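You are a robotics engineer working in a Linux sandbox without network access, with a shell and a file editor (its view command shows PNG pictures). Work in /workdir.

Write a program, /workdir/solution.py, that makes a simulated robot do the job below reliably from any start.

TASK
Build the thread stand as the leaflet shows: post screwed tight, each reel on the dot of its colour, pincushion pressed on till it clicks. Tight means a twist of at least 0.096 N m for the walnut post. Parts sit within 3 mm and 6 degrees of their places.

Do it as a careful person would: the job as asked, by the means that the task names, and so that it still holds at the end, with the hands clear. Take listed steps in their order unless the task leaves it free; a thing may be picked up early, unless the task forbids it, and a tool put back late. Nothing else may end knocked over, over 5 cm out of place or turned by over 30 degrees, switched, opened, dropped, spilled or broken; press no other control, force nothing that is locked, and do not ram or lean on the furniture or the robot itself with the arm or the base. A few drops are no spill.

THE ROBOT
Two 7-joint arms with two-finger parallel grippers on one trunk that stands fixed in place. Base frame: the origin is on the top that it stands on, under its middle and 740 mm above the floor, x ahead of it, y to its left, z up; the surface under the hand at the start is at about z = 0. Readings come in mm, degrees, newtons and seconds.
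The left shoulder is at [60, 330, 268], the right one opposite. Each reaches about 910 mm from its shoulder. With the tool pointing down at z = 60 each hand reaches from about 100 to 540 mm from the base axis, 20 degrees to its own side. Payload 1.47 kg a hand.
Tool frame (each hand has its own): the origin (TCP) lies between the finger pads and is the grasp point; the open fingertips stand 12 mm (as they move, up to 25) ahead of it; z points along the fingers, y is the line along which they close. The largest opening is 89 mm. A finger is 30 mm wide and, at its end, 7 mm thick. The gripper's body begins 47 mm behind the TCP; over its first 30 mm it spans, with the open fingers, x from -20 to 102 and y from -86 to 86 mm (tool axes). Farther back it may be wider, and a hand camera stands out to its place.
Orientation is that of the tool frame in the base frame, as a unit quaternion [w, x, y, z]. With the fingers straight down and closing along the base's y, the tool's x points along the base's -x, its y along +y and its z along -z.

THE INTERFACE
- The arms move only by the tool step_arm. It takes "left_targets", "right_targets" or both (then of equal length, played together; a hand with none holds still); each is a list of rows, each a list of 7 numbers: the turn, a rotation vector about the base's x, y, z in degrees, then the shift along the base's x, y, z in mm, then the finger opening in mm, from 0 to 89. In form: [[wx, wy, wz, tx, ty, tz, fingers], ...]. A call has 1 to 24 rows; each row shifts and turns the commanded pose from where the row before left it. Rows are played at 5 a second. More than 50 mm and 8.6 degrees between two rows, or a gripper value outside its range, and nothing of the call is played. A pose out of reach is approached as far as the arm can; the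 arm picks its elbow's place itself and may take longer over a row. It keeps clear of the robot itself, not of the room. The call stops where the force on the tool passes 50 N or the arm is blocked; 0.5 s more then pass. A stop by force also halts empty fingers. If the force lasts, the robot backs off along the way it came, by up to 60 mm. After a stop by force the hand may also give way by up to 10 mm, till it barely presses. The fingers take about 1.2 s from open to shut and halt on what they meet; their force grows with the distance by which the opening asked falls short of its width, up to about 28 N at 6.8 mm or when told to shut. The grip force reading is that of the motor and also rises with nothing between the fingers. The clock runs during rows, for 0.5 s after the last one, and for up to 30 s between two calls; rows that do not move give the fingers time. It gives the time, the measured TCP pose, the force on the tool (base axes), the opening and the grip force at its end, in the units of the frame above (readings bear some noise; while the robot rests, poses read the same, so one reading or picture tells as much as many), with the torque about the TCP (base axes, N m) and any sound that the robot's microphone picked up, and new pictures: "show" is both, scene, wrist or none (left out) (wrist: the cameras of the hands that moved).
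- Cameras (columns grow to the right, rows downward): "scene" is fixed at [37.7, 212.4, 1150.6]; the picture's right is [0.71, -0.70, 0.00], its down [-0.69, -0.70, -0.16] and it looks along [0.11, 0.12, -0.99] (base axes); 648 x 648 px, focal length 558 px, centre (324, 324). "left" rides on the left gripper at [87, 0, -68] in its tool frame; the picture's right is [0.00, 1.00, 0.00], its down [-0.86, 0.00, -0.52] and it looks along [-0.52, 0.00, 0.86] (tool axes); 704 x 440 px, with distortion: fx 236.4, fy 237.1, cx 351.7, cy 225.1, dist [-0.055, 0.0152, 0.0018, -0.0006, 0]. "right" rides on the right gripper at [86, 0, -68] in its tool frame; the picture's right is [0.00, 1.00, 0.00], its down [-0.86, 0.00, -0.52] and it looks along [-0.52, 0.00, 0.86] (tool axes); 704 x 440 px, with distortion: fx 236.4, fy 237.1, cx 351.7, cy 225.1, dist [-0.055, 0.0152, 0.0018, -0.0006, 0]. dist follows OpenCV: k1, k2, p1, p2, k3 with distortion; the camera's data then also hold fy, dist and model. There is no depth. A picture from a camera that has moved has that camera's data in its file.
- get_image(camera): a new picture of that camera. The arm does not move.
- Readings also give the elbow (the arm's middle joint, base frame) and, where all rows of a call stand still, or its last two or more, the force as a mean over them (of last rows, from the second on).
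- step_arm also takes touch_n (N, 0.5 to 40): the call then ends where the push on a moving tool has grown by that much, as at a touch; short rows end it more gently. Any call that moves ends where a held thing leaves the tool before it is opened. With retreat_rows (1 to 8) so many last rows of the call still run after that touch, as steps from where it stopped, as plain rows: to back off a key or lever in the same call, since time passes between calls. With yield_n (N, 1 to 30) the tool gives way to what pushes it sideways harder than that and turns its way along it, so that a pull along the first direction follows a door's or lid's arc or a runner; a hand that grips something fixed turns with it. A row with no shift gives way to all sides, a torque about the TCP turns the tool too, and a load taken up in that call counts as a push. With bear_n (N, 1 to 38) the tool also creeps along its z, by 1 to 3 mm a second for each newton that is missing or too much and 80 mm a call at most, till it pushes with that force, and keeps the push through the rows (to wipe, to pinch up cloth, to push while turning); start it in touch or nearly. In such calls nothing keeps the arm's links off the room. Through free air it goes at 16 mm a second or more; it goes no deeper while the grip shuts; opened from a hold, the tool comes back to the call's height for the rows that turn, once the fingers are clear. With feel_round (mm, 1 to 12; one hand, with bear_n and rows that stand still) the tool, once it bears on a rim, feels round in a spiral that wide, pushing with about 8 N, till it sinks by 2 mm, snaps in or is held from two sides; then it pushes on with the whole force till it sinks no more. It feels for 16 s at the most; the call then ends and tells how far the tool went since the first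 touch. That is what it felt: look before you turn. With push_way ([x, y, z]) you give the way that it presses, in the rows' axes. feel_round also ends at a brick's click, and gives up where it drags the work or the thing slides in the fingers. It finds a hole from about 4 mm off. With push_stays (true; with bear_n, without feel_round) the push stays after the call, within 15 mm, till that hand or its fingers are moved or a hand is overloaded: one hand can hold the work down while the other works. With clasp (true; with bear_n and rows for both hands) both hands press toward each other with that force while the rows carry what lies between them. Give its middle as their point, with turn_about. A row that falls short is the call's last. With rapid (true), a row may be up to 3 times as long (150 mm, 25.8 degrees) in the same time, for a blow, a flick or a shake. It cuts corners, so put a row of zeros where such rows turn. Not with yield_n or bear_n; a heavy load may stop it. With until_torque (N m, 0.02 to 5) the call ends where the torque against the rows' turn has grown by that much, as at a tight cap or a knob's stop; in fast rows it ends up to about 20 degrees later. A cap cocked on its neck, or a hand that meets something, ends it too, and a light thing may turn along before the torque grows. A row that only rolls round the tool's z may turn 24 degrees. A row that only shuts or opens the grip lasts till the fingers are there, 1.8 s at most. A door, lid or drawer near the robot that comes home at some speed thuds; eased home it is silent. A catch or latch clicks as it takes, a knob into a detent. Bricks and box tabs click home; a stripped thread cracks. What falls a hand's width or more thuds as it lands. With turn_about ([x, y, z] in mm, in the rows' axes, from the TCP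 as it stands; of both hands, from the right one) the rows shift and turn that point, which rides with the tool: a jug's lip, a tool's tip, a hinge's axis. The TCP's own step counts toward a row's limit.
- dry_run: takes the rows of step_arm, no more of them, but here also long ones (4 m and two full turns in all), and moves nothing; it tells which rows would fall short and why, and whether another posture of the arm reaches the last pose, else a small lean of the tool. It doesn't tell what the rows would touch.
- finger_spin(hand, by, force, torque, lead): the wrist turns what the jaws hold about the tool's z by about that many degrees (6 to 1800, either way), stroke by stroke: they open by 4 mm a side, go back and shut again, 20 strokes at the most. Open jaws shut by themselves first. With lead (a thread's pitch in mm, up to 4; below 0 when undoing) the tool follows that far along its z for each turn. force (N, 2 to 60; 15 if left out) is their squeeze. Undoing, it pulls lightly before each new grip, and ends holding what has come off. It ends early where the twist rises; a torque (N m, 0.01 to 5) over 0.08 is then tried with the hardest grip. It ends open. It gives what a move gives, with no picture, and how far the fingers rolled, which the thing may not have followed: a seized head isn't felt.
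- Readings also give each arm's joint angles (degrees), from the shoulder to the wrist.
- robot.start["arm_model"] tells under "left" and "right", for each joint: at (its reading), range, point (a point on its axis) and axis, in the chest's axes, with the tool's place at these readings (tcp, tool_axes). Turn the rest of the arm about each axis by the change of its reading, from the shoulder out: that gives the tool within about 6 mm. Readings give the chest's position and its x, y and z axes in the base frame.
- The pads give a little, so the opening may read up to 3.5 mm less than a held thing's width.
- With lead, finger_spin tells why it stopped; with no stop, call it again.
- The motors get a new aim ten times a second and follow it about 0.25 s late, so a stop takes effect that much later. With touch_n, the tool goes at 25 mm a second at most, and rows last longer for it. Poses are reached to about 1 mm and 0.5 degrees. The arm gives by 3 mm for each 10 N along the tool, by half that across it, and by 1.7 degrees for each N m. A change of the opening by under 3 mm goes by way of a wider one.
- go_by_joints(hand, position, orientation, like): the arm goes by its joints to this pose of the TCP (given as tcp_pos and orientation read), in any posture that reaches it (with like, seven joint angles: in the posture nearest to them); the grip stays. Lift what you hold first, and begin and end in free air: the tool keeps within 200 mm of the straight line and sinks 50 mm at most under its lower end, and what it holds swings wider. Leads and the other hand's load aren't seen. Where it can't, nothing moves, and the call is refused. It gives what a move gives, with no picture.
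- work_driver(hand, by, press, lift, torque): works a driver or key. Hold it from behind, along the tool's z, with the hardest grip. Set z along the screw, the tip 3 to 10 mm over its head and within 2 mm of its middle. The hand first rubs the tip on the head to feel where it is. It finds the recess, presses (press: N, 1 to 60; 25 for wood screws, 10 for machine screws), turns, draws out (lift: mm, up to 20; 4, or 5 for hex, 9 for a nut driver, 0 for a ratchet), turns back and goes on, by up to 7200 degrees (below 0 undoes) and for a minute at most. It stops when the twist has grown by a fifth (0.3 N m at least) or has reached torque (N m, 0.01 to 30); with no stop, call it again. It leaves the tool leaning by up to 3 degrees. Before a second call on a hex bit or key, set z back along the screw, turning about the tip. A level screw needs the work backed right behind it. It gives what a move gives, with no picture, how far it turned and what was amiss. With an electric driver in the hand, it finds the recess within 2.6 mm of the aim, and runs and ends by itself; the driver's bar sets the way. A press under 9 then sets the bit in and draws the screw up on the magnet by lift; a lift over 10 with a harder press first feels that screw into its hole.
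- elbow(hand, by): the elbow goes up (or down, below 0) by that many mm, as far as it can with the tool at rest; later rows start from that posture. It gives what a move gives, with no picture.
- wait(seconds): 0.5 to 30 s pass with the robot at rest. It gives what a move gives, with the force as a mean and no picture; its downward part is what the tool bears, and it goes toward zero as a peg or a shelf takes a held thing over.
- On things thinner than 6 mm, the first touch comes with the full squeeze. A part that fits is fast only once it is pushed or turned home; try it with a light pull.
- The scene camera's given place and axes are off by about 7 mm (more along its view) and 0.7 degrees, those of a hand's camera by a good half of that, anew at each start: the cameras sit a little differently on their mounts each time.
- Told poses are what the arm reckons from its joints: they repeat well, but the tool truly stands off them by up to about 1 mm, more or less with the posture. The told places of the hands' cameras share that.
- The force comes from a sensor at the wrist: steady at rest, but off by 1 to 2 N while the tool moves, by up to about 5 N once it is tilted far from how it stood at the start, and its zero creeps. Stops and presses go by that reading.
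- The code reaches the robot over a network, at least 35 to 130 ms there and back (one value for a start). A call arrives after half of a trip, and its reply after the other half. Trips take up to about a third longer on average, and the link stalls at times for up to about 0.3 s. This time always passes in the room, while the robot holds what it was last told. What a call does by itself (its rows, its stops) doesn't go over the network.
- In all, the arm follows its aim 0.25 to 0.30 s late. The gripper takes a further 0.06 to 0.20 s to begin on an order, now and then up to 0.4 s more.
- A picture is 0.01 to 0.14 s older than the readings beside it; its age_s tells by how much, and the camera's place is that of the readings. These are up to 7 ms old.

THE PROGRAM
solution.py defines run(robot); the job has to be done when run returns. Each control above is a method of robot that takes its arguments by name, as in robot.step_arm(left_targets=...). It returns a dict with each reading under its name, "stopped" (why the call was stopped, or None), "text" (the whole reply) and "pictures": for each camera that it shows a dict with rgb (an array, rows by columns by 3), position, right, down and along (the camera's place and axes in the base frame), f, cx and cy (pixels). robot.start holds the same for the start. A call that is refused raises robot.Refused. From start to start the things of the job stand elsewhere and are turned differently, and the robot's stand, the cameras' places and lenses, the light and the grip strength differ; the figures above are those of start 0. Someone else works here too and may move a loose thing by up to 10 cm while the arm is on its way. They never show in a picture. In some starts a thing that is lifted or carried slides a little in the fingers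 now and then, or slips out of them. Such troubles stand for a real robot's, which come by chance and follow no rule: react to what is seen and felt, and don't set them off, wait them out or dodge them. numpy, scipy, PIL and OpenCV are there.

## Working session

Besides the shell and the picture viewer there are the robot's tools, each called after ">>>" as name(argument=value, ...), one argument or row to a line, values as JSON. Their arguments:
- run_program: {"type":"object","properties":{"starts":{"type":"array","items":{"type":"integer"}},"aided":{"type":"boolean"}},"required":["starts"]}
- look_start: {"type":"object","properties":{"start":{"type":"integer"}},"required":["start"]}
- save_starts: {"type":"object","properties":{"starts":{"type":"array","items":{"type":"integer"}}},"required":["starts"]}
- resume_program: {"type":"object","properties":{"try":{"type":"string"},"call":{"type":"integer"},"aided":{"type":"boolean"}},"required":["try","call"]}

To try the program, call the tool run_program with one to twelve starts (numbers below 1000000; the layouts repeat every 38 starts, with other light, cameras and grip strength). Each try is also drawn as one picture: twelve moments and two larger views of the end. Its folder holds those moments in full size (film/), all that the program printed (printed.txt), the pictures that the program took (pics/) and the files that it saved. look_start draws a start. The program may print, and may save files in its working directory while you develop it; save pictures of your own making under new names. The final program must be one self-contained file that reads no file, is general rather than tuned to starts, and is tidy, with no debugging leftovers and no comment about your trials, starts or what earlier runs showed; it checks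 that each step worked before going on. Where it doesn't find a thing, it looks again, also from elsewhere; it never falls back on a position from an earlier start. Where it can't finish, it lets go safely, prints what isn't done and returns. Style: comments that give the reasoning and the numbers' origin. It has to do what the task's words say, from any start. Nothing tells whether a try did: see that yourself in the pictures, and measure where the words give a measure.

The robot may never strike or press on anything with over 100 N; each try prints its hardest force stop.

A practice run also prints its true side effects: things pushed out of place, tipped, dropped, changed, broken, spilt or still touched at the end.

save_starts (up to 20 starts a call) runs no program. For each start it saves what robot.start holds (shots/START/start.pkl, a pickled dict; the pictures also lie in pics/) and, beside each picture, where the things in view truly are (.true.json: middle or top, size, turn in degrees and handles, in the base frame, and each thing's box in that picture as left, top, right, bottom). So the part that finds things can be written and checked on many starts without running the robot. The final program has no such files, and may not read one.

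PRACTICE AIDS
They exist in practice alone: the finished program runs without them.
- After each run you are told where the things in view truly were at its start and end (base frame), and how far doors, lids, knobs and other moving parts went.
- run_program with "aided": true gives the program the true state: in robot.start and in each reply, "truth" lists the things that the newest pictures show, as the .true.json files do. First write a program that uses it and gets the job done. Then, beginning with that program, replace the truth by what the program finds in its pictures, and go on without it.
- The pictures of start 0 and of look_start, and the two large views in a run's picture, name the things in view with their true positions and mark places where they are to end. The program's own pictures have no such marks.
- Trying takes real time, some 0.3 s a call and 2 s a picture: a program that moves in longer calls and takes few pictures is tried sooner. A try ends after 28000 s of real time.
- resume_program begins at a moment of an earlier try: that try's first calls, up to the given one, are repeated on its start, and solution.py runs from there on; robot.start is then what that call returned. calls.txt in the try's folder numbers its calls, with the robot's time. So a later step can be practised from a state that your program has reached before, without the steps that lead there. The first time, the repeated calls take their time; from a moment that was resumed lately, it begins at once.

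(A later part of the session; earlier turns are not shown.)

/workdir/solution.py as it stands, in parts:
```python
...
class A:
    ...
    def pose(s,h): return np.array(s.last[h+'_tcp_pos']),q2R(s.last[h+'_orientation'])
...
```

View /tmp/a.png

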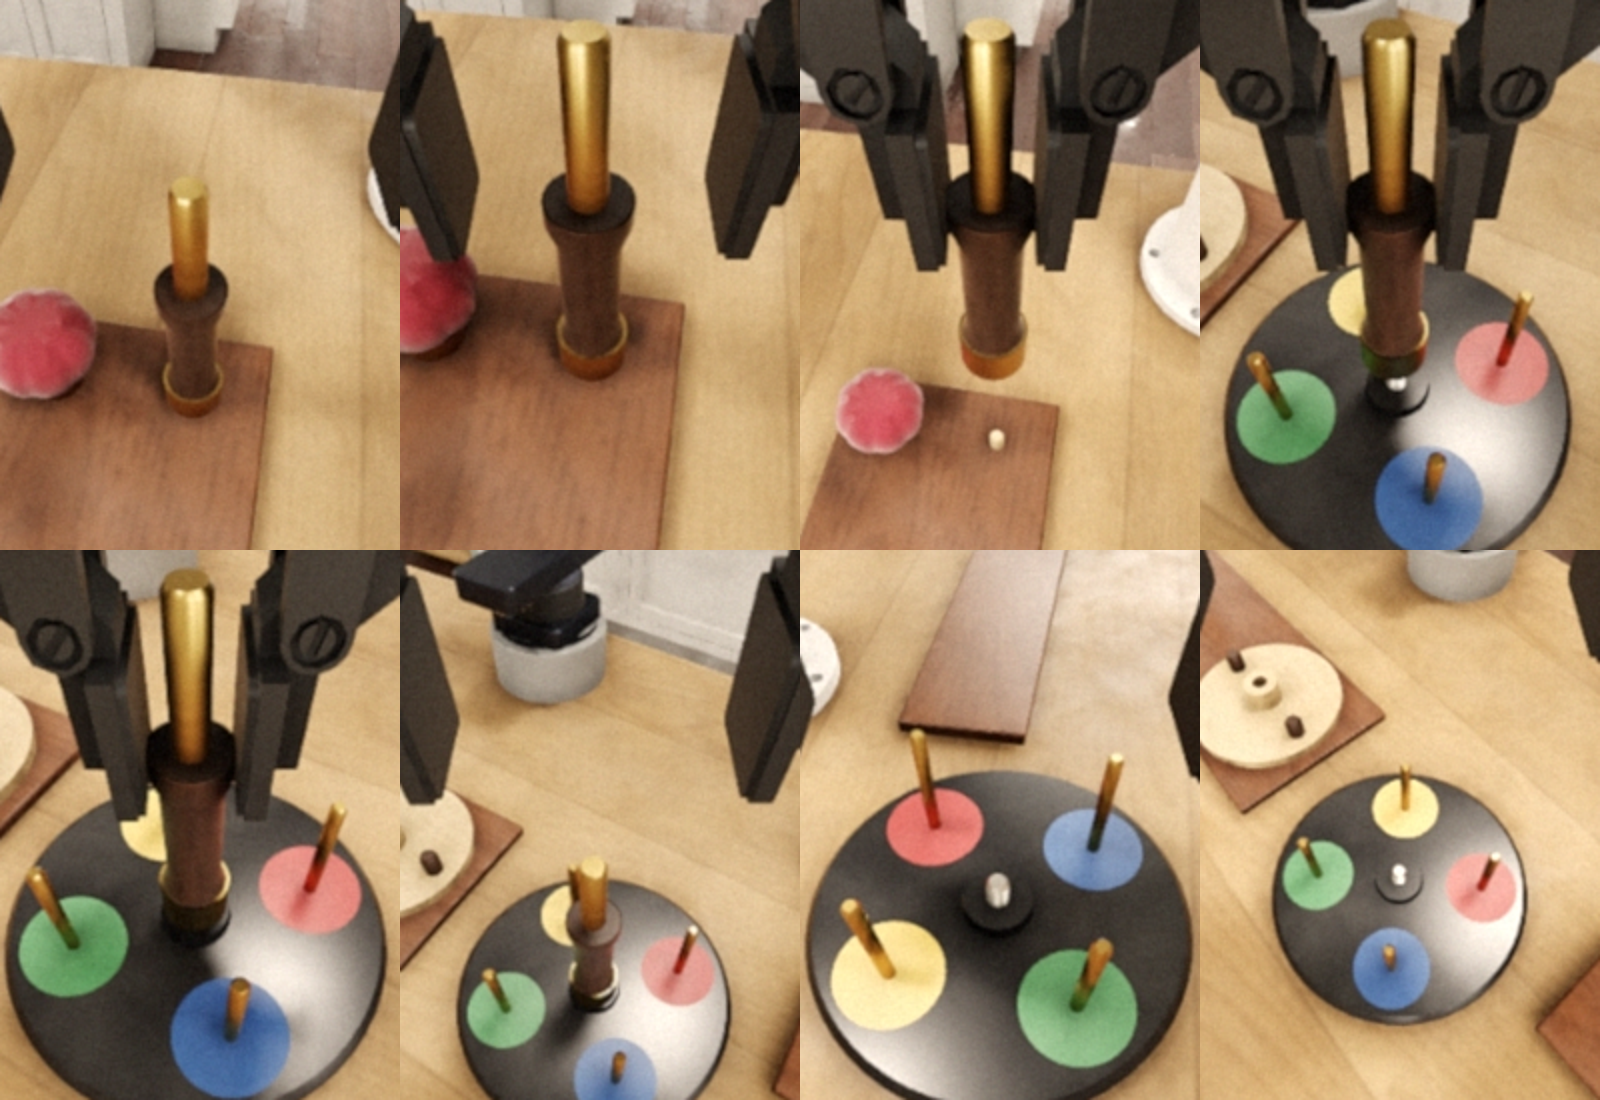

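View /tmp/b.png

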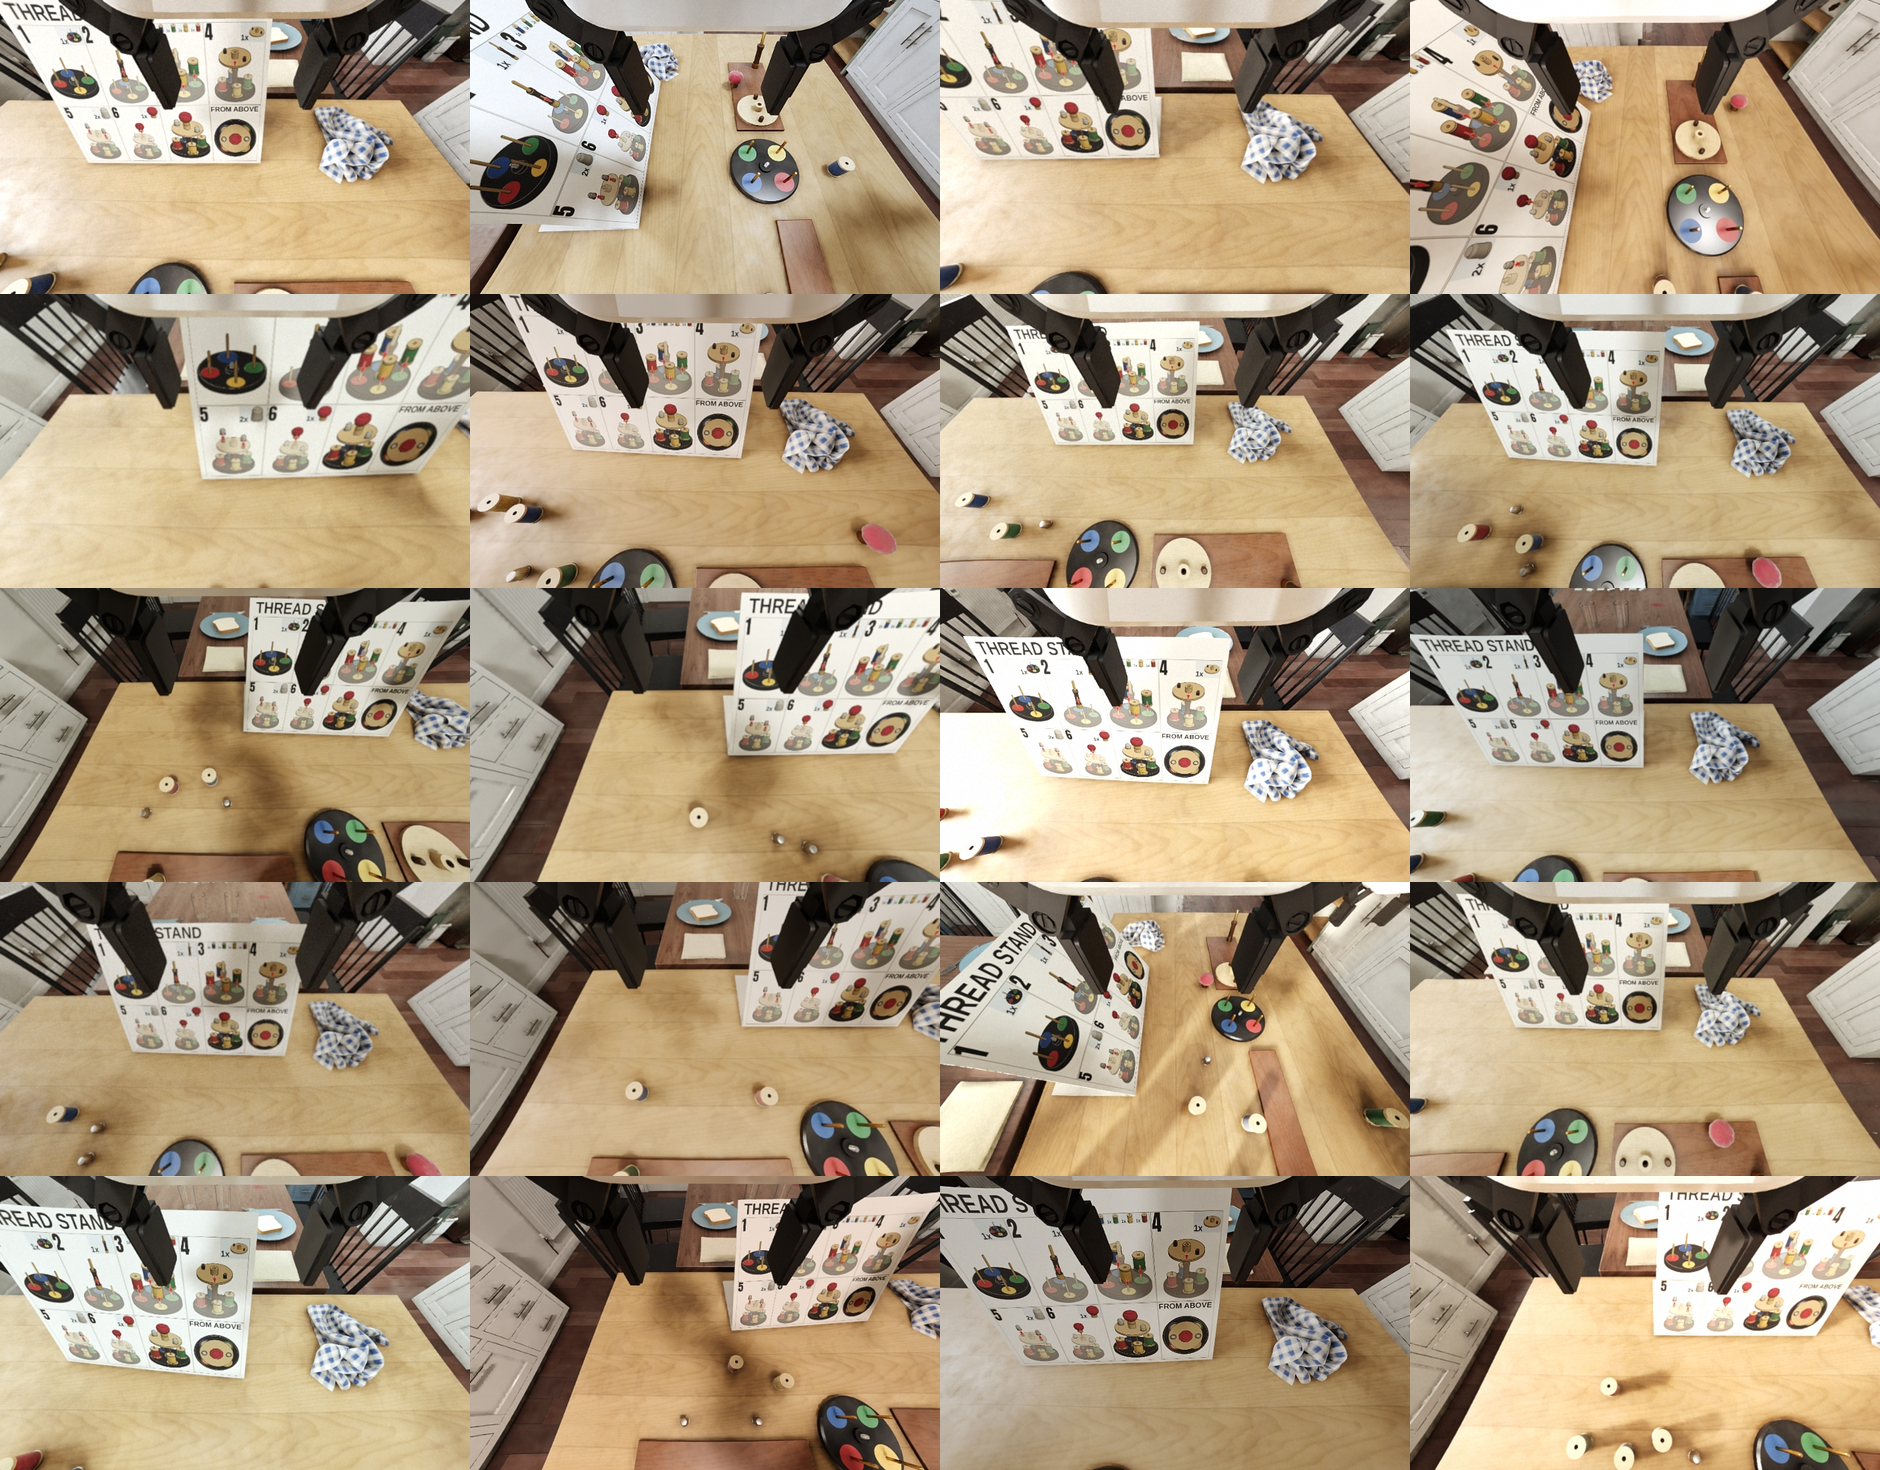

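```bash
mkdir -p /workdir/src; cd /workdir; cat > src/a_base.py <<'EOF'
import itertools
from collections import namedtuple

import cv2
import numpy as np
from scipy import ndimage
from scipy.optimize import least_squares
from scipy.spatial import cKDTree
from scipy.spatial.transform import Rotation

UP = np.array([0.0, 0.0, 1.0])


class Setback(Exception):
    """A step did not work out; the caller looks again and makes a new attempt."""


# ---------------------------------------------------------------- geometry

def unit(v):
    return v / np.maximum(np.linalg.norm(v, axis=-1, keepdims=True), 1e-9)


def wrap(angle, period=360.0):
    return (angle + period / 2) % period - period / 2


def heading(angle):
    """The level unit vector at this angle from the base's x."""
    return np.array([np.cos(np.radians(angle)), np.sin(np.radians(angle)), 0.0])


def bearing(v):
    return float(np.degrees(np.arctan2(v[1], v[0])))


def spread(a, b):
    """The level distance between two points."""
    return float(np.hypot(a[0] - b[0], a[1] - b[1]))


def angle_between(a, b):
    return float(np.degrees(np.arccos(np.clip(unit(a) @ unit(b), -1, 1))))


def turn(rotvec):
    return Rotation.from_rotvec(rotvec, degrees=True).as_matrix()


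def rotvec(matrix):
    return Rotation.from_matrix(matrix).as_rotvec(degrees=True)


def tool_axes(azimuth, tilt=0.0):
    """A tool that points down with its camera towards `azimuth`, then leans about the line
    on which the fingers close: a positive tilt lifts the camera's side."""
    x = heading(azimuth)
    return np.column_stack([x, np.cross(-UP, x), -UP]) @ turn([0, tilt, 0])


class Pose(namedtuple("Pose", "p R")):
    """Place and axes of a tool or of a part."""

    def shifted(self, by):
        return Pose(self.p + by, self.R)

    def raised(self, by):
        return Pose(self.p + by * UP, self.R)

    def turned(self, matrix, about):
        return Pose(about + matrix @ (self.p - about), matrix @ self.R)

    def outward(self, local):
        return np.asarray(local) @ self.R.T + self.p

    def inward(self, points):
        return (np.asarray(points) - self.p) @ self.R

    def carrying(self, other):
        return Pose(self.outward(other.p), self.R @ other.R)

    def inverse(self):
        return Pose(-self.R.T @ self.p, self.R.T)

    @property
    def axis(self):
        return self.R[:, 2]

    @property
    def azimuth(self):
        return bearing(self.R[:, 1]) + 90

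    @property
    def tilt(self):
        return float(np.degrees(np.arctan2(self.R[2, 0], -self.R[2, 2])))


def tool_pose(p, azimuth, tilt=0.0):
    return Pose(np.array(p, float), tool_axes(azimuth, tilt))


def between(a, b, step=45.0):
    """Poses on the straight way from a (left out) to b, within the limits of a row."""
    swing = rotvec(b.R @ a.R.T)
    n = int(np.ceil(max(1, np.linalg.norm(b.p - a.p) / step, np.linalg.norm(swing) / 8)))
    return [Pose(a.p + (b.p - a.p) * k / n, turn(swing * k / n) @ a.R) for k in range(1, n + 1)]

EOF
cat > src/d_arm.py <<'EOF'

# ---------------------------------------------------------------- the arms

# From arm_model: shoulder to elbow, elbow to wrist, and the wrist's offsets to the TCP.
UPPER_ARM, FOREARM, WRIST_ASIDE, WRIST_BEHIND = 297.7, 351.2, 76.0, 246.8
# The elbow's range keeps the wrist 134 to 649 mm from the shoulder; some is held in reserve.
WRIST_NEAREST, WRIST_FARTHEST = 142.0, 644.0
ROLL_LIMIT = 158.0      # the last joint ends at 175 degrees, and the elbow's drift takes some
WIDE_OPEN = 88.0


class Arm:
    """One arm: its readings, the pose that it was told, and its ways of moving."""

    def __init__(self, robot, side):
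        self.robot, self.side = robot, side
        model = robot.start["arm_model"][side]
        self.shoulder = np.add(robot.start["chest position"], model["point"][0])
        self.read(robot.start)
        self.told = self.pose
        self.opening = min(WIDE_OPEN, self.width)
        self.lens = Pose(np.zeros(3), np.eye(3))    # the camera's true pose in its given one
        self.load = None                            # the part in the fingers
        self.grasp = None                           # and its pose in the tool's frame

    def read(self, reply):
        w, x, y, z = reply[self.side + "_orientation"]
        self.pose = Pose(np.array(reply[self.side + "_tcp_pos"], float),
                         Rotation.from_quat([x, y, z, w]).as_matrix())
        self.width = reply[self.side + "_gripper_width"]
        self.force = np.array(reply.get(self.side + "_mean force", reply[self.side + "_ft_force"]))
        self.joints = np.array(reply[self.side + "_joint angles"])
        self.reply = reply
        self.stopped = reply["stopped"] or ""

    def radius(self, p):
        return spread(p, self.shoulder)

    def bearing(self, p):
        return bearing(p - self.shoulder)

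    def around(self, radius, angle, z):
        """The point at this distance and bearing from the arm's own axis."""
        return self.shoulder * [1, 1, 0] + radius * heading(angle) + z * UP

    def posture(self, pose):
        """Wrist, elbow and last joint's angle with the elbow up, as the arm holds it by itself."""
        flange = pose.p - WRIST_BEHIND * pose.axis
        aside = unit(np.cross(pose.axis, heading(self.bearing(flange) + 90)))
        wrist = flange - WRIST_ASIDE * aside
        span = np.linalg.norm(wrist - self.shoulder)
        line = (wrist - self.shoulder) / span
        along = (UPPER_ARM ** 2 - FOREARM ** 2 + span ** 2) / (2 * span)
        across = np.sqrt(max(UPPER_ARM ** 2 - along ** 2, 0))
        outer = np.cross(line, heading(self.bearing(flange) + 90))
        return wrist, self.shoulder + along * line + across * outer, bearing(aside @ pose.R)

    def strain(self, pose):
        """0 for an easy pose, up to 1 at the end of the arm's ranges, infinite beyond."""
        wrist, _, roll = self.posture(pose)
        span = np.linalg.norm(wrist - self.shoulder)
        strain = max(0.0, (WRIST_NEAREST + 40 - span) / 40, (span - WRIST_FARTHEST + 30) / 30,
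                     (abs(roll) - ROLL_LIMIT + 50) / 50)
        return strain if strain <= 1 else np.inf

    def arc(self, a, b):
        """Poses from a (left out) to b that swing round the arm's own axis, so that neither
        the first nor the last joint has to pass its end."""
        def polar(pose):
            angle = self.bearing(pose.p)
            return np.array([self.radius(pose.p), angle, pose.p[2],
                             wrap(pose.azimuth - angle), pose.tilt])

        def pose_at(share):
            radius, angle, z, roll, tilt = first + share * change
            askew = turn(rotvec(leans[1] @ leans[0].T) * share) @ leans[0]
            return Pose(self.around(radius, angle, z), tool_axes(angle + roll, tilt) @ askew)

        first, change = polar(a), polar(b) - polar(a)
        leans = [tool_axes(pose.azimuth, pose.tilt).T @ pose.R for pose in (a, b)]
        sweep = np.radians(change[1]) * max(self.radius(a.p), self.radius(b.p))
        swing = np.hypot(change[1] + change[3], change[4]) + np.linalg.norm(rotvec(leans[1] @ leans[0].T))
        n = int(np.ceil(max(1, np.linalg.norm([change[0], sweep, change[2]]) / 46, swing / 8.2)))
        return [pose_at(k / n) for k in range(1, n + 1)]

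    def rows(self, poses):
        return [[*map(float, rotvec(b.R @ a.R.T)), *map(float, b.p - a.p), float(self.opening)]
                for a, b in zip([self.told] + poses, poses)]

    def manages(self, poses):
        """Whether the robot itself sees no obstacle in its joints or its body on this way."""
        kept = np.unique(np.linspace(0, len(poses) - 1, 24).round().astype(int))
        rows = self.rows([poses[k] for k in kept])
        try:
            return "short" not in self.robot.dry_run(**{self.side + "_targets": rows})["text"]
        except self.robot.Refused:
            return False

    def play(self, poses, **options):
        """Runs through the poses; tells whether the last one was reached without a stop."""
        for k in range(0, len(poses), 24):
            part = poses[k:k + 24]
            self.read(self.robot.step_arm(**{self.side + "_targets": self.rows(part)}, **options))
            miss = self.pose.p - part[-1].p
            if self.stopped or np.linalg.norm(miss) > 4 or np.linalg.norm(rotvec(self.pose.R @ part[-1].R.T)) > 3:
                self.told = self.pose
                return False
            # The joints stick by some tenths of a millimetre, now this way and now that, so the
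            # readings are only blended into what the arm is taken to have been told.
            self.told = Pose(part[-1].p + 0.3 * miss,
                             turn(0.3 * rotvec(self.pose.R @ part[-1].R.T)) @ part[-1].R)
        return True

    def line(self, goal, step=45.0, **options):
        return self.play(between(self.told, goal, step), **options)

    def set_fingers(self, opening):
        self.opening = opening
        told = self.told
        self.play([told])
        if not self.stopped:
            self.told = told

    def call(self, control, **arguments):
        """A control that moves the arm by itself and leaves it told to stay where it is."""
        self.read(getattr(self.robot, control)(hand=self.side, **arguments))
        self.told = self.pose

    def tidy_elbow(self):
        """The elbow drifts sideways as the tool rolls; raising it brings the plain posture back."""
        highest = self.posture(self.pose)[1][2]
        if highest - self.reply[self.side + "_elbow"][2] > 25:
            self.call("elbow", by=300)

EOF
cat > dev/collect.py <<'EOF'
import pickle
def run(robot):
    arms={s:Arm(robot,s) for s in('left','right')}; log=[]; T={}
    def note(r):
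        for t in r.get('truth',[]): T[(t['name'],tuple(np.round(np.array(t['centre'])/8)))]=t
    note(robot.start)
    def snap(a,tag):
        r=robot.get_image(camera=a.side); note(r)
        log.append(dict(tag=tag,side=a.side,pic=r['pictures'][a.side],p=a.pose.p,R=a.pose.R,w=a.width))
    def go(a,goal,high,must=False):
        s=a.told; top=lambda q:Pose(np.r_[q.p[:2],max(high,q.p[2])],q.R)
        way=between(s,top(s))+a.arc(top(s),top(goal))+between(top(goal),goal)
        if not a.manages(way): print('  no way',a.side,goal.p.round(),round(goal.azimuth),round(goal.tilt)); return False
        ok=a.play(way); e=a.reply[a.side+'_elbow'][2]; hi=a.posture(a.pose)[1][2]
        print(a.side,ok,a.reply['t'],goal.p.round(),round(goal.azimuth),round(goal.tilt),a.joints.round(),'elbow',e,round(hi),'roll',round(a.posture(a.pose)[2]),a.stopped)
        if hi-e>25:
            a.tidy_elbow(); print('   tidy',a.reply['t'],a.joints.round(),a.reply[a.side+'_elbow'],a.stopped)
        return ok
    def park(a):
        th=125 if a.side=='left' else -90
        go(a,tool_pose(a.around(400,th,320),th),320)
    park(arms['right'])
    for side,ths in(('left',(-60,-5,50,105)),('right',(-85,-35,10,60))):
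        a=arms[side]
        for th in ths:
            if go(a,tool_pose(a.around(330,th,315),th,28),315): snap(a,'survey')
        if side=='left': park(a)
    a=arms['right']
    if go(a,tool_pose(a.around(580,15,315),15,40),315): snap(a,'survey')
    park(a)
    things=list(T.values()); foot=np.array([t for t in things if 'foot' in t['name']][0]['centre'])*[1,1,0]
    leaf=[t for t in things if 'leaflet' in t['name']][0]
    def near_leaf(q):
        L=Pose(np.array(leaf['centre'])*[1,1,0],turn([0,0,leaf['yaw']]))
        c=L.inward(q.outward([[0,0,0],[102,0,-60],[0,80,-60],[0,-80,-60],[0,0,-200]]))
        return ((abs(c[:,0])<240)&(c[:,1]>-120+0.4*c[:,2])&(c[:,1]<130)&(c[:,2]<290)).any()
    parts=[t for t in things if t['name'].split()[-1] in('reel','thimble','post','pincushion','tier')]
    own=lambda t:min(arms.values(),key=lambda a:abs(a.radius(np.array(t['centre']))-400))
    for a in arms.values():
        th=a.bearing(foot); r=max(a.radius(foot),230); first=True
        for z,rel in((220,-110),(220,0),(220,110),(130,60),(130,-60)):
            q=tool_pose(a.around(r,th,z),th+rel)
            if go(a,q,320 if first else 0): snap(a,'cal'); first=False
        for t in sorted([t for t in parts if own(t) is a],key=lambda t:a.bearing(np.array(t['centre']))):
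            c=np.array(t['centre'],float); th=a.bearing(c); top=np.r_[c[:2],t['foot_top_z'][1]]
            cands=[]
            for tilt in(0,-15,15,30,45,55):
                for rel in range(-150,151,30):
                    R=tool_axes(th+rel,tilt); q=Pose(top-R[:,2]*(50 if 'post' in t['name'] else 75)+UP*(20 if tilt>35 else 0),R)
                    if 'post' not in t['name'] and any(spread(x['centre'],p)<60 and p[2]<150 for x in parts if 'post' in x['name'] for p in q.outward([[0,0,20],[0,50,0],[0,-50,0],[90,0,-50]])): continue
                    if np.isfinite(a.strain(q)) and not near_leaf(q): cands.append((a.strain(q)+abs(tilt)/30+abs(abs(rel)-50)/200,rel,q))
            cands.sort(key=lambda c:c[0]); done=[]
            for _,rel,q in cands[:14]:
                if any(abs(rel-d)<55 for d in done): continue
                if go(a,q,200 if not done else 0):
                    snap(a,'close '+t['name']); log[-1]['target']=t; done.append(rel)
                    if len(done)==2: break
        park(a)
    pickle.dump(dict(views=log,things=things),open('data.pkl','wb'))
EOF
cat src/a_base.py src/d_arm.py dev/collect.py > solution.py; python3 -c "import solution"
```

```text
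(no output)
```

>>> run_program(
  starts=[16,28,35,5],
  aided=true,
)

```text
start 16: the program ran to its end; ended at 187 s after 145 calls; force stops 0; side effects: none; picture: runs/007_start16/film.png
truly, at the start (base frame, mm): iron stand foot middle [245.0, 200.0, 33.0], turned -90.0 degrees; cotton reel middle [401.0, 694.0, 21.0], turned 72.0 degrees; cotton reel middle [96.0, 222.0, 21.0], turned -164.0 degrees; cotton reel middle [242.0, 687.0, 16.0], turned 5.0 degrees; cotton reel middle [323.0, 542.0, 21.0], turned -71.0 degrees; round tier middle [231.0, 30.0, 21.0], turned -90.0 degrees; steel thimble middle [11.0, 700.0, 11.0], turned -14.0 degrees; steel thimble middle [145.0, 603.0, 9.0], turned 87.0 degrees; walnut post middle [201.0, -175.0, 64.0], turned -90.0 degrees; pincushion middle [276.0, -114.0, 30.0], turned -59.0 degrees; thread stand leaflet middle [619.0, 193.0, 133.0], turned -91.0 degrees; tier board middle [231.0, -55.0, 10.0], turned -90.0 degrees; gingham napkin middle [559.0, -197.0, 20.0], its own corners [[464.0, -145.0, 1.0], [502.0, -244.0, 1.0], [565.0, -322.0, 1.0], [677.0, -142.0, 2.0]], 23% lying open; spool board middle [205.0, 480.0, 4.0], turned -90.0 degrees
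truly, at the end (base frame, mm): iron stand foot middle [245.0, 200.0, 33.0], turned -90.0 degrees; cotton reel middle [401.0, 694.0, 21.0], turned 72.0 degrees; cotton reel middle [242.0, 687.0, 16.0], turned 5.0 degrees; cotton reel middle [323.0, 542.0, 21.0], turned -71.0 degrees; round tier middle [231.0, 30.0, 21.0], turned -90.0 degrees; steel thimble middle [11.0, 700.0, 11.0], turned -14.0 degrees; steel thimble middle [145.0, 603.0, 9.0], turned 87.0 degrees; walnut post middle [201.0, -175.0, 64.0], turned -90.0 degrees; pincushion middle [276.0, -114.0, 30.0], turned -59.0 degrees
oll 60 
left True 107.8 [401. 694. 117.] -13 0 [-13.  16. -35. 119.  12.  48. -69.] elbow 537.0 541 roll -60 
left True 112.1 [401. 694. 117.] 107 0 [  4.  22. -54. 118.  24.  50.  43.] elbow 527.0 541 roll 60 
left True 116.4 [242. 687. 113.] 3 0 [ 17. -14. -80. 140. -20.  44. -45.] elbow 555.0 563 roll -60 
left True 120.7 [242. 687. 113.] 123 0 [ -3.  -5. -60. 140.  -6.  42.  65.] elbow 562.0 563 roll 60 
left True 125.5 [145. 603.  96.] 13 0 [ -6. -57. -69. 159. -59.  67. -16.] elbow 442.0 558 roll -60 
   tidy 127.2 [-56. -24. -18. 164. -12.  40. -51.] [4.9, 276.9, 555.8] 
left True 131.5 [145. 603.  96.] 133 0 [-77. -23.   4. 164.   3.  40.  58.] elbow 558.2 558 roll 60 
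left True 136.0 [ 11. 700.  97.] 38 0 [-63.  -7. -35. 147.  -6.  39. -56.] elbow 564.0 565 roll -60 
left True 140.3 [ 11. 700.  97.] 158 0 [-71.  -6. -27. 147.  -4.  38.  63.] elbow 563.9 565 roll 60 
left True 143.4 [-170.  658.  320.] 125 0 [-75. -21. -41. 117. -14.  80.  13.] elbow 555.0 565 roll 0 
right True 152.6 [245. 200. 220.] -39 0 [ 30.  25.  49.  95. -20.  70. 123.] elbow 519.1 531 roll -110 
right True 156.7 [245. 200. 220.] 71 0 [ 17.  36.  70.  94. -35.  75.  23.] elbow 493.1 532 roll 0 
   tidy 158.2 [ 46.  20.  30.  95. -10.  68.   7.] [142.0, -209.0, 527.0] 
  no way right [245. 200. 220.] 181 0
right True 162.7 [245. 200. 130.] 131 0 [107.  30. -43. 102.  24.  57. -76.] elbow 503.1 517 roll 60 
right True 167.0 [245. 200. 130.] 11 0 [122.  42. -64. 101.  42.  64.  34.] elbow 471.1 517 roll -60 
   tidy 168.5 [ 89.  24. -20. 103.  10.  54.  54.] [81.9, -164.0, 514.2] 
right True 171.2 [231.  30. 108.] 5 0 [ 85.  -3. -21. 142.  -1.  41.  61.] elbow 563.0 563 roll -60 
right True 175.5 [231.  30. 108.] 125 0 [ 84.  -2. -19. 141.  -1.  41. -59.] elbow 563.1 563 roll 60 
  no way right [ 96. 222. 117.] 26 0
  no way right [ 96. 222. 117.] 146 0
  no way right [ 96. 222. 117.] 56 0
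  no way right [ 96. 222. 117.] 116 0
  no way right [ 96. 222. 117.] -4 0
  no way right [ 96. 222. 117.] 176 0
  no way right [ 96. 222. 117.] 86 0
  no way right [113. 231. 114.] 26 -15
  no way right [ 80. 233. 114.] 146 -15
  no way right [ 79. 213. 114.] 26 15
  no way right [112. 211. 114.] 146 15
  no way right [ 96. 222. 117.] -34 0
  no way right [ 96. 222. 117.] 206 0
  no way right [107. 238. 114.] 56 -15
right True 185.7 [  60. -730.  320.] -90 0 [-12. -38. -57. 116. -32.  87.  29.] elbow 515.9 564 roll 0 
   tidy 187.2 [-57. -18. -28. 118.  -9.  78.   8.] [13.9, -305.0, 561.0]

start 28: the program ran to its end; ended at 185 s after 149 calls; force stops 0; side effects: none; picture: runs/007_start28/film.png
truly, at the start (base frame, mm): iron stand foot middle [277.0, 204.0, 33.0], turned -87.0 degrees; cotton reel middle [281.0, 360.0, 21.0], turned -159.0 degrees; cotton reel middle [345.0, 439.0, 21.0], turned -130.0 degrees; cotton reel middle [311.0, 563.0, 21.0], turned -31.0 degrees; cotton reel middle [90.0, 203.0, 21.0], turned -17.0 degrees; round tier middle [231.0, 30.0, 21.0], turned -90.0 degrees; steel thimble middle [20.0, 544.0, 11.0], turned -166.0 degrees; steel thimble middle [16.0, 585.0, 11.0], turned -142.0 degrees; pincushion middle [320.0, -151.0, 19.0], turned 25.0 degrees; gingham napkin middle [559.0, -197.0, 20.0], its own corners [[464.0, -145.0, 1.0], [502.0, -244.0, 1.0], [565.0, -322.0, 1.0], [677.0, -142.0, 2.0]], 23% lying open; thread stand leaflet middle [623.0, 301.0, 133.0], turned -90.0 degrees; spool board middle [205.0, 480.0, 4.0], turned -90.0 degrees; tier board middle [231.0, -55.0, 10.0], turned -90.0 degrees
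truly, at the end (base frame, mm): iron stand foot middle [277.0, 204.0, 33.0], turned -87.0 degrees; cotton reel middle [281.0, 360.0, 21.0], turned -159.0 degrees; cotton reel middle [345.0, 439.0, 21.0], turned -130.0 degrees; cotton reel middle [311.0, 563.0, 21.0], turned -31.0 degrees; cotton reel middle [90.0, 203.0, 21.0], turned -17.0 degrees; round tier middle [231.0, 30.0, 21.0], turned -90.0 degrees; steel thimble middle [20.0, 544.0, 11.0], turned -166.0 degrees; steel thimble middle [16.0, 585.0, 11.0], turned -142.0 degrees; walnut post middle [201.0, -175.0, 64.0], turned -90.0 degrees; tier board middle [231.0, -55.0, 10.0], turned -90.0 degrees; spool board middle [205.0, 480.0, 4.0], turned -90.0 degrees
t True 109.4 [311. 563. 117.] -17 0 [-12. -17. -32. 152. -12.  43. -51.] elbow 560.8 565 roll -60 
left True 113.7 [311. 563. 117.] 103 0 [-29. -15. -14. 152.  -5.  42.  64.] elbow 563.8 565 roll 60 
left True 117.3 [ 16. 585.  97.] 40 0 [-48. -51. -59. 165. -50.  60. -22.] elbow 472.9 547 roll -60 
   tidy 118.7 [-76. -34. -28. 168. -22.  44. -44.] [6.0, 216.1, 537.9] 
left True 123.0 [ 16. 585.  97.] 160 0 [-98. -30.  -3. 168.  -2.  42.  61.] elbow 547.0 547 roll 60 
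left True 128.1 [ 35. 557.  94.] 41 -15 [-68. -30. -21. 166. -25.  56. -28.] elbow 547.1 551 roll -44 
left True 132.3 [  2. 550.  94.] 161 -15 [-93. -30. -23. 166.  -0.  52.  48.] elbow 546.0 552 roll 44 
left True 135.6 [-169.  658.  320.] 125 0 [-85. -19. -34. 117. -11.  79.  10.] elbow 559.0 565 roll 0 
right True 145.6 [277. 204. 220.] -42 0 [ 48.  22.  24.  91. -10.  69. 116.] elbow 519.9 523 roll -110 
right True 149.6 [277. 204. 220.] 68 0 [ 36.  26.  40.  91. -17.  70.  11.] elbow 514.9 524 roll 0 
right True 153.7 [277. 204. 220.] 178 0 [ 23.  34.  59.  90. -30.  74. -92.] elbow 498.1 523 roll 110 
   tidy 155.4 [  60.   21.   10.   91.   -4.   68. -108.] [130.0, -192.1, 523.1] 
right True 158.0 [277. 204. 130.] 128 0 [ 65.  26.   4.  99.  -2.  55. -58.] elbow 509.1 509 roll 60 
right True 162.3 [277. 204. 130.] 8 0 [ 82.  27. -17.  99.  10.  56.  54.] elbow 507.0 509 roll -60 
right True 166.1 [ 320. -151.  126.] -25 0 [ 66. -25. -32. 156. -18.  47.  74.] elbow 553.1 560 roll -60 
right True 170.4 [ 320. -151.  126.] 95 0 [ 88. -34. -54. 154. -35.  53. -33.] elbow 527.3 560 roll 60 
   tidy 171.7 [ 66. -25. -32. 156. -18.  47. -46.] [52.0, -417.0, 553.0] 
right True 175.7 [231.  30. 108.] 5 0 [ 61.  -2.   4. 141.   0.  41.  60.] elbow 563.1 563 roll -60 
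right True 179.9 [231.  30. 108.] 125 0 [ 61.  -3.   3. 142.   0.  41. -60.] elbow 563.0 563 roll 60 
  no way right [ 90. 203. 117.] 27 0
  no way right [ 90. 203. 117.] 147 0
  no way right [ 90. 203. 117.] 57 0
  no way right [ 90. 203. 117.] 117 0
  no way right [ 90. 203. 117.] -3 0
  no way right [ 90. 203. 117.] 177 0
  no way right [ 90. 203. 117.] 87 0
  no way right [107. 212. 114.] 27 -15
  no way right [ 74. 214. 114.] 147 -15
  no way right [ 73. 194. 114.] 27 15
right True 184.0 [106. 192. 114.] 147 15 [ 74.  15.   7. 120.  18.  41. -79.] elbow 537.0 537 roll 68 
  no way right [ 90. 203. 117.] 207 0
  no way right [ 90. 203. 117.] -33 0
  no way right [101. 219. 114.] 57 -15
  no way right [  60. -730.  320.] -90 0

start 35: the program ran to its end; ended at 175 s after 138 calls; force stops 0; side effects: none; picture: runs/007_start35/film.png
truly, at the start (base frame, mm): iron stand foot middle [492.0, -50.0, 33.0], turned 0.0 degrees; cotton reel middle [109.0, 123.0, 21.0], turned -8.0 degrees; cotton reel middle [342.0, -2.0, 21.0], turned -7.0 degrees; cotton reel middle [269.0, 3.0, 21.0], turned -69.0 degrees; cotton reel middle [163.0, -102.0, 29.0], turned -117.0 degrees; round tier middle [820.0, 12.0, 19.0], turned -89.0 degrees; steel thimble middle [132.0, -29.0, 11.0], turned 141.0 degrees; steel thimble middle [66.0, -212.0, 11.0], turned 80.0 degrees; walnut post middle [875.0, -99.0, 64.0], turned 0.0 degrees; pincushion middle [652.0, 45.0, 22.0], turned -13.0 degrees; thread stand leaflet middle [515.0, 312.0, 133.0], turned 1.0 degrees; spool board middle [220.0, -95.0, 4.0], turned 0.0 degrees; tier board middle [755.0, -69.0, 10.0], turned 0.0 degrees
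truly, at the end (base frame, mm): iron stand foot middle [492.0, -50.0, 33.0], turned 0.0 degrees; cotton reel middle [109.0, 123.0, 21.0], turned -8.0 degrees; cotton reel middle [342.0, -2.0, 21.0], turned -7.0 degrees; cotton reel middle [269.0, 3.0, 21.0], turned -69.0 degrees; cotton reel middle [163.0, -102.0, 29.0], turned -117.0 degrees; round tier middle [820.0, 12.0, 19.0], turned -89.0 degrees; walnut post middle [875.0, -99.0, 64.0], turned 0.0 degrees; pincushion middle [652.0, 45.0, 22.0], turned -13.0 degrees
eft [  66. -212.   97.] 151 0
  no way left [  66. -212.   97.] 31 0
  no way left [  56. -229.   94.] 241 -15
left True 74.3 [132. -29.  97.] 221 0 [ 23. -12.  57. 148.  16.  40. -72.] elbow 560.1 565 roll -60 
left True 78.4 [132. -29.  97.] -19 0 [  2. -29.  78. 146.  40.  48.  30.] elbow 529.9 565 roll 60 
   tidy 79.8 [ 34. -10.  46. 148.  11.  39.  52.] [28.1, 306.0, 563.1] 
left True 84.6 [ 163. -102.  125.] 223 0 [ 46.   4.  30. 131.  -3.  46. -58.] elbow 557.0 557 roll -60 
left True 88.7 [ 163. -102.  125.] -17 0 [ 50.   4.  27. 131.  -2.  46.  62.] elbow 557.2 557 roll 60 
left True 93.0 [652.  45. 119.] -86 0 [ 17.  44.  12.  72. -10.  65. -56.] elbow 443.0 445 roll -60 
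left True 97.0 [652.  45. 119.] 34 0 [32. 44. -9. 72.  7. 64. 57.] elbow 444.0 445 roll 60 
left True 100.5 [785.  26. 102.] -23 30 [21. 54.  2. 69. -3. 27.  2.] elbow 399.1 399 roll 0 
left True 112.6 [-170.  658.  320.] 125 0 [-65. -26. -49. 117. -20.  81.  17.] elbow 547.1 564 roll 0 
right True 119.6 [492. -50. 220.] -77 0 [  7.  10.  28. 107.  -5.  64. 114.] elbow 548.9 549 roll -110 
right True 123.5 [492. -50. 220.] 33 0 [ -5.  12.  41. 107.  -9.  64.   6.] elbow 546.9 549 roll 0 
right True 127.4 [492. -50. 220.] 143 0 [ -18.   15.   56.  107.  -14.   65. -100.] elbow 544.2 550 roll 110 
right True 129.9 [492. -50. 130.] 93 0 [ -8.  20.  44. 115. -17.  52. -48.] elbow 530.1 538 roll 60 
right True 134.0 [492. -50. 130.] -27 0 [ 10.  16.  24. 115.  -8.  50.  66.] elbow 535.9 538 roll -60 
right True 137.3 [841. -90. 175.] -14 45 [ 18.  55.   6.  59. -50.  37.  67.] elbow 394.1 388 roll -30 
right True 140.0 [ 850. -124.  175.] 46 45 [-19.  69.  58.  60. -36.  33. -27.] elbow 346.2 388 roll 30 
   tidy 141.6 [ -4.  57.  25.  61.  15.  30. -52.] [332.0, -324.0, 389.1] 
right True 145.7 [342.  -2. 117.] -11 0 [ 50.   2.  -0. 134.   0.  44.  60.] elbow 559.1 558 roll -60 
right True 149.8 [342.  -2. 117.] 109 0 [ 45.   2.   4. 134.  -0.  43. -60.] elbow 559.1 559 roll 60 
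right True 154.1 [269.   3. 117.] -2 0 [ 44.  -5.  14. 142.   1.  43.  59.] elbow 564.0 564 roll -60 
right True 158.2 [269.   3. 117.] 118 0 [ 48.  -5.  10. 142.   1.  42. -61.] elbow 564.0 564 roll 60 
right True 162.3 [109. 123. 117.] 24 0 [ 56.   7.  28. 129.  -5.  45.  64.] elbow 553.0 553 roll -60 
right True 166.4 [109. 123. 117.] 144 0 [ 46.   8.  38. 129.  -7.  45. -55.] elbow 552.0 553 roll 60 
right True 175.2 [  60. -730.  320.] -90 0 [-40. -22. -41. 117. -14.  80.  13.] elbow 555.1 565 roll 0

start 5: the program ran to its end; ended at 164 s after 122 calls; force stops 0; side effects: none; picture: runs/007_start5/film.png
truly, at the start (base frame, mm): iron stand foot middle [195.0, -250.0, 33.0], turned -90.0 degrees; cotton reel middle [240.0, -119.0, 21.0], turned 57.0 degrees; cotton reel middle [54.0, 106.0, 21.0], turned 163.0 degrees; cotton reel middle [156.0, 109.0, 29.0], turned -15.0 degrees; cotton reel middle [273.0, -48.0, 21.0], turned 99.0 degrees; round tier middle [181.0, -420.0, 21.0], turned -90.0 degrees; steel thimble middle [235.0, 27.0, 11.0], turned 133.0 degrees; steel thimble middle [291.0, -110.0, 11.0], turned -9.0 degrees; pincushion middle [64.0, -652.0, 22.0], turned -164.0 degrees; thread stand leaflet middle [557.0, -214.0, 133.0], turned -89.0 degrees; gingham napkin middle [509.0, -647.0, 20.0], its own corners [[414.0, -595.0, 1.0], [452.0, -693.0, 1.0], [515.0, -772.0, 1.0], [627.0, -592.0, 2.0]], 23% lying open; tier board middle [181.0, -505.0, 10.0], turned -90.0 degrees; spool board middle [155.0, 30.0, 4.0], turned -90.0 degrees; lunch napkin middle [800.0, 10.0, 12.0], its own corners [[724.0, 87.0, 11.0], [723.0, 80.0, 12.0], [729.0, 82.0, 13.0], [730.0, 83.0, 14.0]], 27% lying open; lunch napkin middle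 [800.0, -510.0, 12.0], its own corners [[724.0, -433.0, 11.0], [723.0, -440.0, 12.0], [729.0, -438.0, 13.0], [730.0, -437.0, 14.0]], 26% lying open
truly, at the end (base frame, mm): iron stand foot middle [195.0, -250.0, 33.0], turned -90.0 degrees; cotton reel middle [240.0, -119.0, 21.0], turned 57.0 degrees; cotton reel middle [54.0, 106.0, 21.0], turned 163.0 degrees; cotton reel middle [156.0, 109.0, 29.0], turned -15.0 degrees; cotton reel middle [273.0, -48.0, 21.0], turned 99.0 degrees; round tier middle [181.0, -420.0, 21.0], turned -90.0 degrees; steel thimble middle [235.0, 27.0, 11.0], turned 133.0 degrees; steel thimble middle [291.0, -110.0, 11.0], turned -9.0 degrees; walnut post middle [151.0, -625.0, 64.0], turned -90.0 degrees; pincushion middle [64.0, -652.0, 22.0], turned -164.0 degrees; tier board middle [181.0, -505.0, 10.0], turned -90.0 degrees
.  30.] elbow 509.1 564 roll 0 
   tidy 74.1 [-77. -21. -40. 117. -14.  80.  12.] [10.9, 271.0, 556.0] 
right True 79.4 [ 258. -213.  220.] -79 0 [ -6. -59.  28. 157.  24.  80.  84.] elbow 459.0 492 roll -110 
   tidy 80.5 [ 13. -53.  14. 158.  12.  75.  98.] [-142.1, -362.0, 485.0] 
right True 84.4 [ 258. -213.  220.] 31 0 [ 42. -52.  -9. 158.  -8.  74.   8.] elbow 490.1 493 roll 0 
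right True 88.3 [ 258. -213.  220.] 141 0 [ 71. -60. -31. 157. -27.  81. -82.] elbow 451.0 492 roll 110 
   tidy 89.6 [ 46. -52. -13. 158. -11.  74. -99.] [-69.9, -484.1, 486.9] 
right True 92.1 [ 258. -213.  130.] 91 0 [ 34. -45.  -4. 170.  -3.  55. -58.] elbow 512.0 512 roll 60 
right True 96.2 [ 258. -213.  130.] -29 0 [ 10. -47.  23. 170.  20.  57.  44.] elbow 502.1 513 roll -60 
right True 100.9 [  64. -652.  119.] 211 0 [-64. -21. -26. 155. -13.  44.  70.] elbow 559.1 562 roll -60 
right True 105.0 [  64. -652.  119.] -29 0 [-43. -27. -47. 154. -27.  48. -40.] elbow 545.2 562 roll 60 
right True 109.0 [ 151. -625.  170.] 227 0 [-61. -28. -11. 153.  -7.  55.  66.] elbow 550.1 551 roll -60 
right True 113.1 [ 151. -625.  170.] -13 0 [-37. -34. -34. 153. -22.  58. -42.] elbow 536.1 551 roll 60 
right True 116.2 [ 189. -438.  105.] -67 -15 [-42. -43.  -5. 172.   3.  65.  20.] elbow 518.0 518 roll -19 
right True 118.9 [ 200. -422.  105.] -7 -15 [-24. -43.  -3. 172.  -8.  66. -15.] elbow 517.8 517 roll 19 
right True 122.8 [ 291. -110.   97.] -16 0 [ -6. -25.  53. 156.  29.  44.  38.] elbow 547.1 564 roll -60 
right True 127.0 [ 291. -110.   97.] 104 0 [ 15. -18.  30. 157.  14.  40. -71.] elbow 560.9 564 roll 60 
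right True 131.5 [235.  27.  97.] 4 0 [-23. -17.  87. 141.  26.  43.  41.] elbow 548.8 562 roll -60 
right True 135.6 [235.  27.  97.] 124 0 [ -4.  -3.  68. 142.   5.  39. -63.] elbow 562.2 562 roll 60 
right True 139.9 [156. 109. 125.] 18 0 [-22. -42.  92. 126.  49.  63.  25.] elbow 484.9 556 roll -60 
   tidy 141.3 [-33. -13. 109. 130.  17.  47.  48.] [18.1, -244.0, 549.9] 
right True 145.4 [156. 109. 125.] 138 0 [-48.  -8. 125. 130.   9.  46. -66.] elbow 554.1 556 roll 60 
right True 149.8 [ 54. 106. 117.] 31 0 [-42.  -4. 133. 133.   4.  44.  57.] elbow 556.9 558 roll -60 
right True 153.9 [ 54. 106. 117.] 151 0 [-49.  -4. 139. 133.   4.  44. -63.] elbow 557.9 558 roll 60 
right True 162.5 [  60. -730.  320.] -90 0 [-168.   67.  124.  112.  -54.  109.   48.] elbow 411.1 564 roll 0 
   tidy 163.5 [-175.   58.  122.  114.  -47.  102.   42.] [-169.0, -395.9, 446.0]
```

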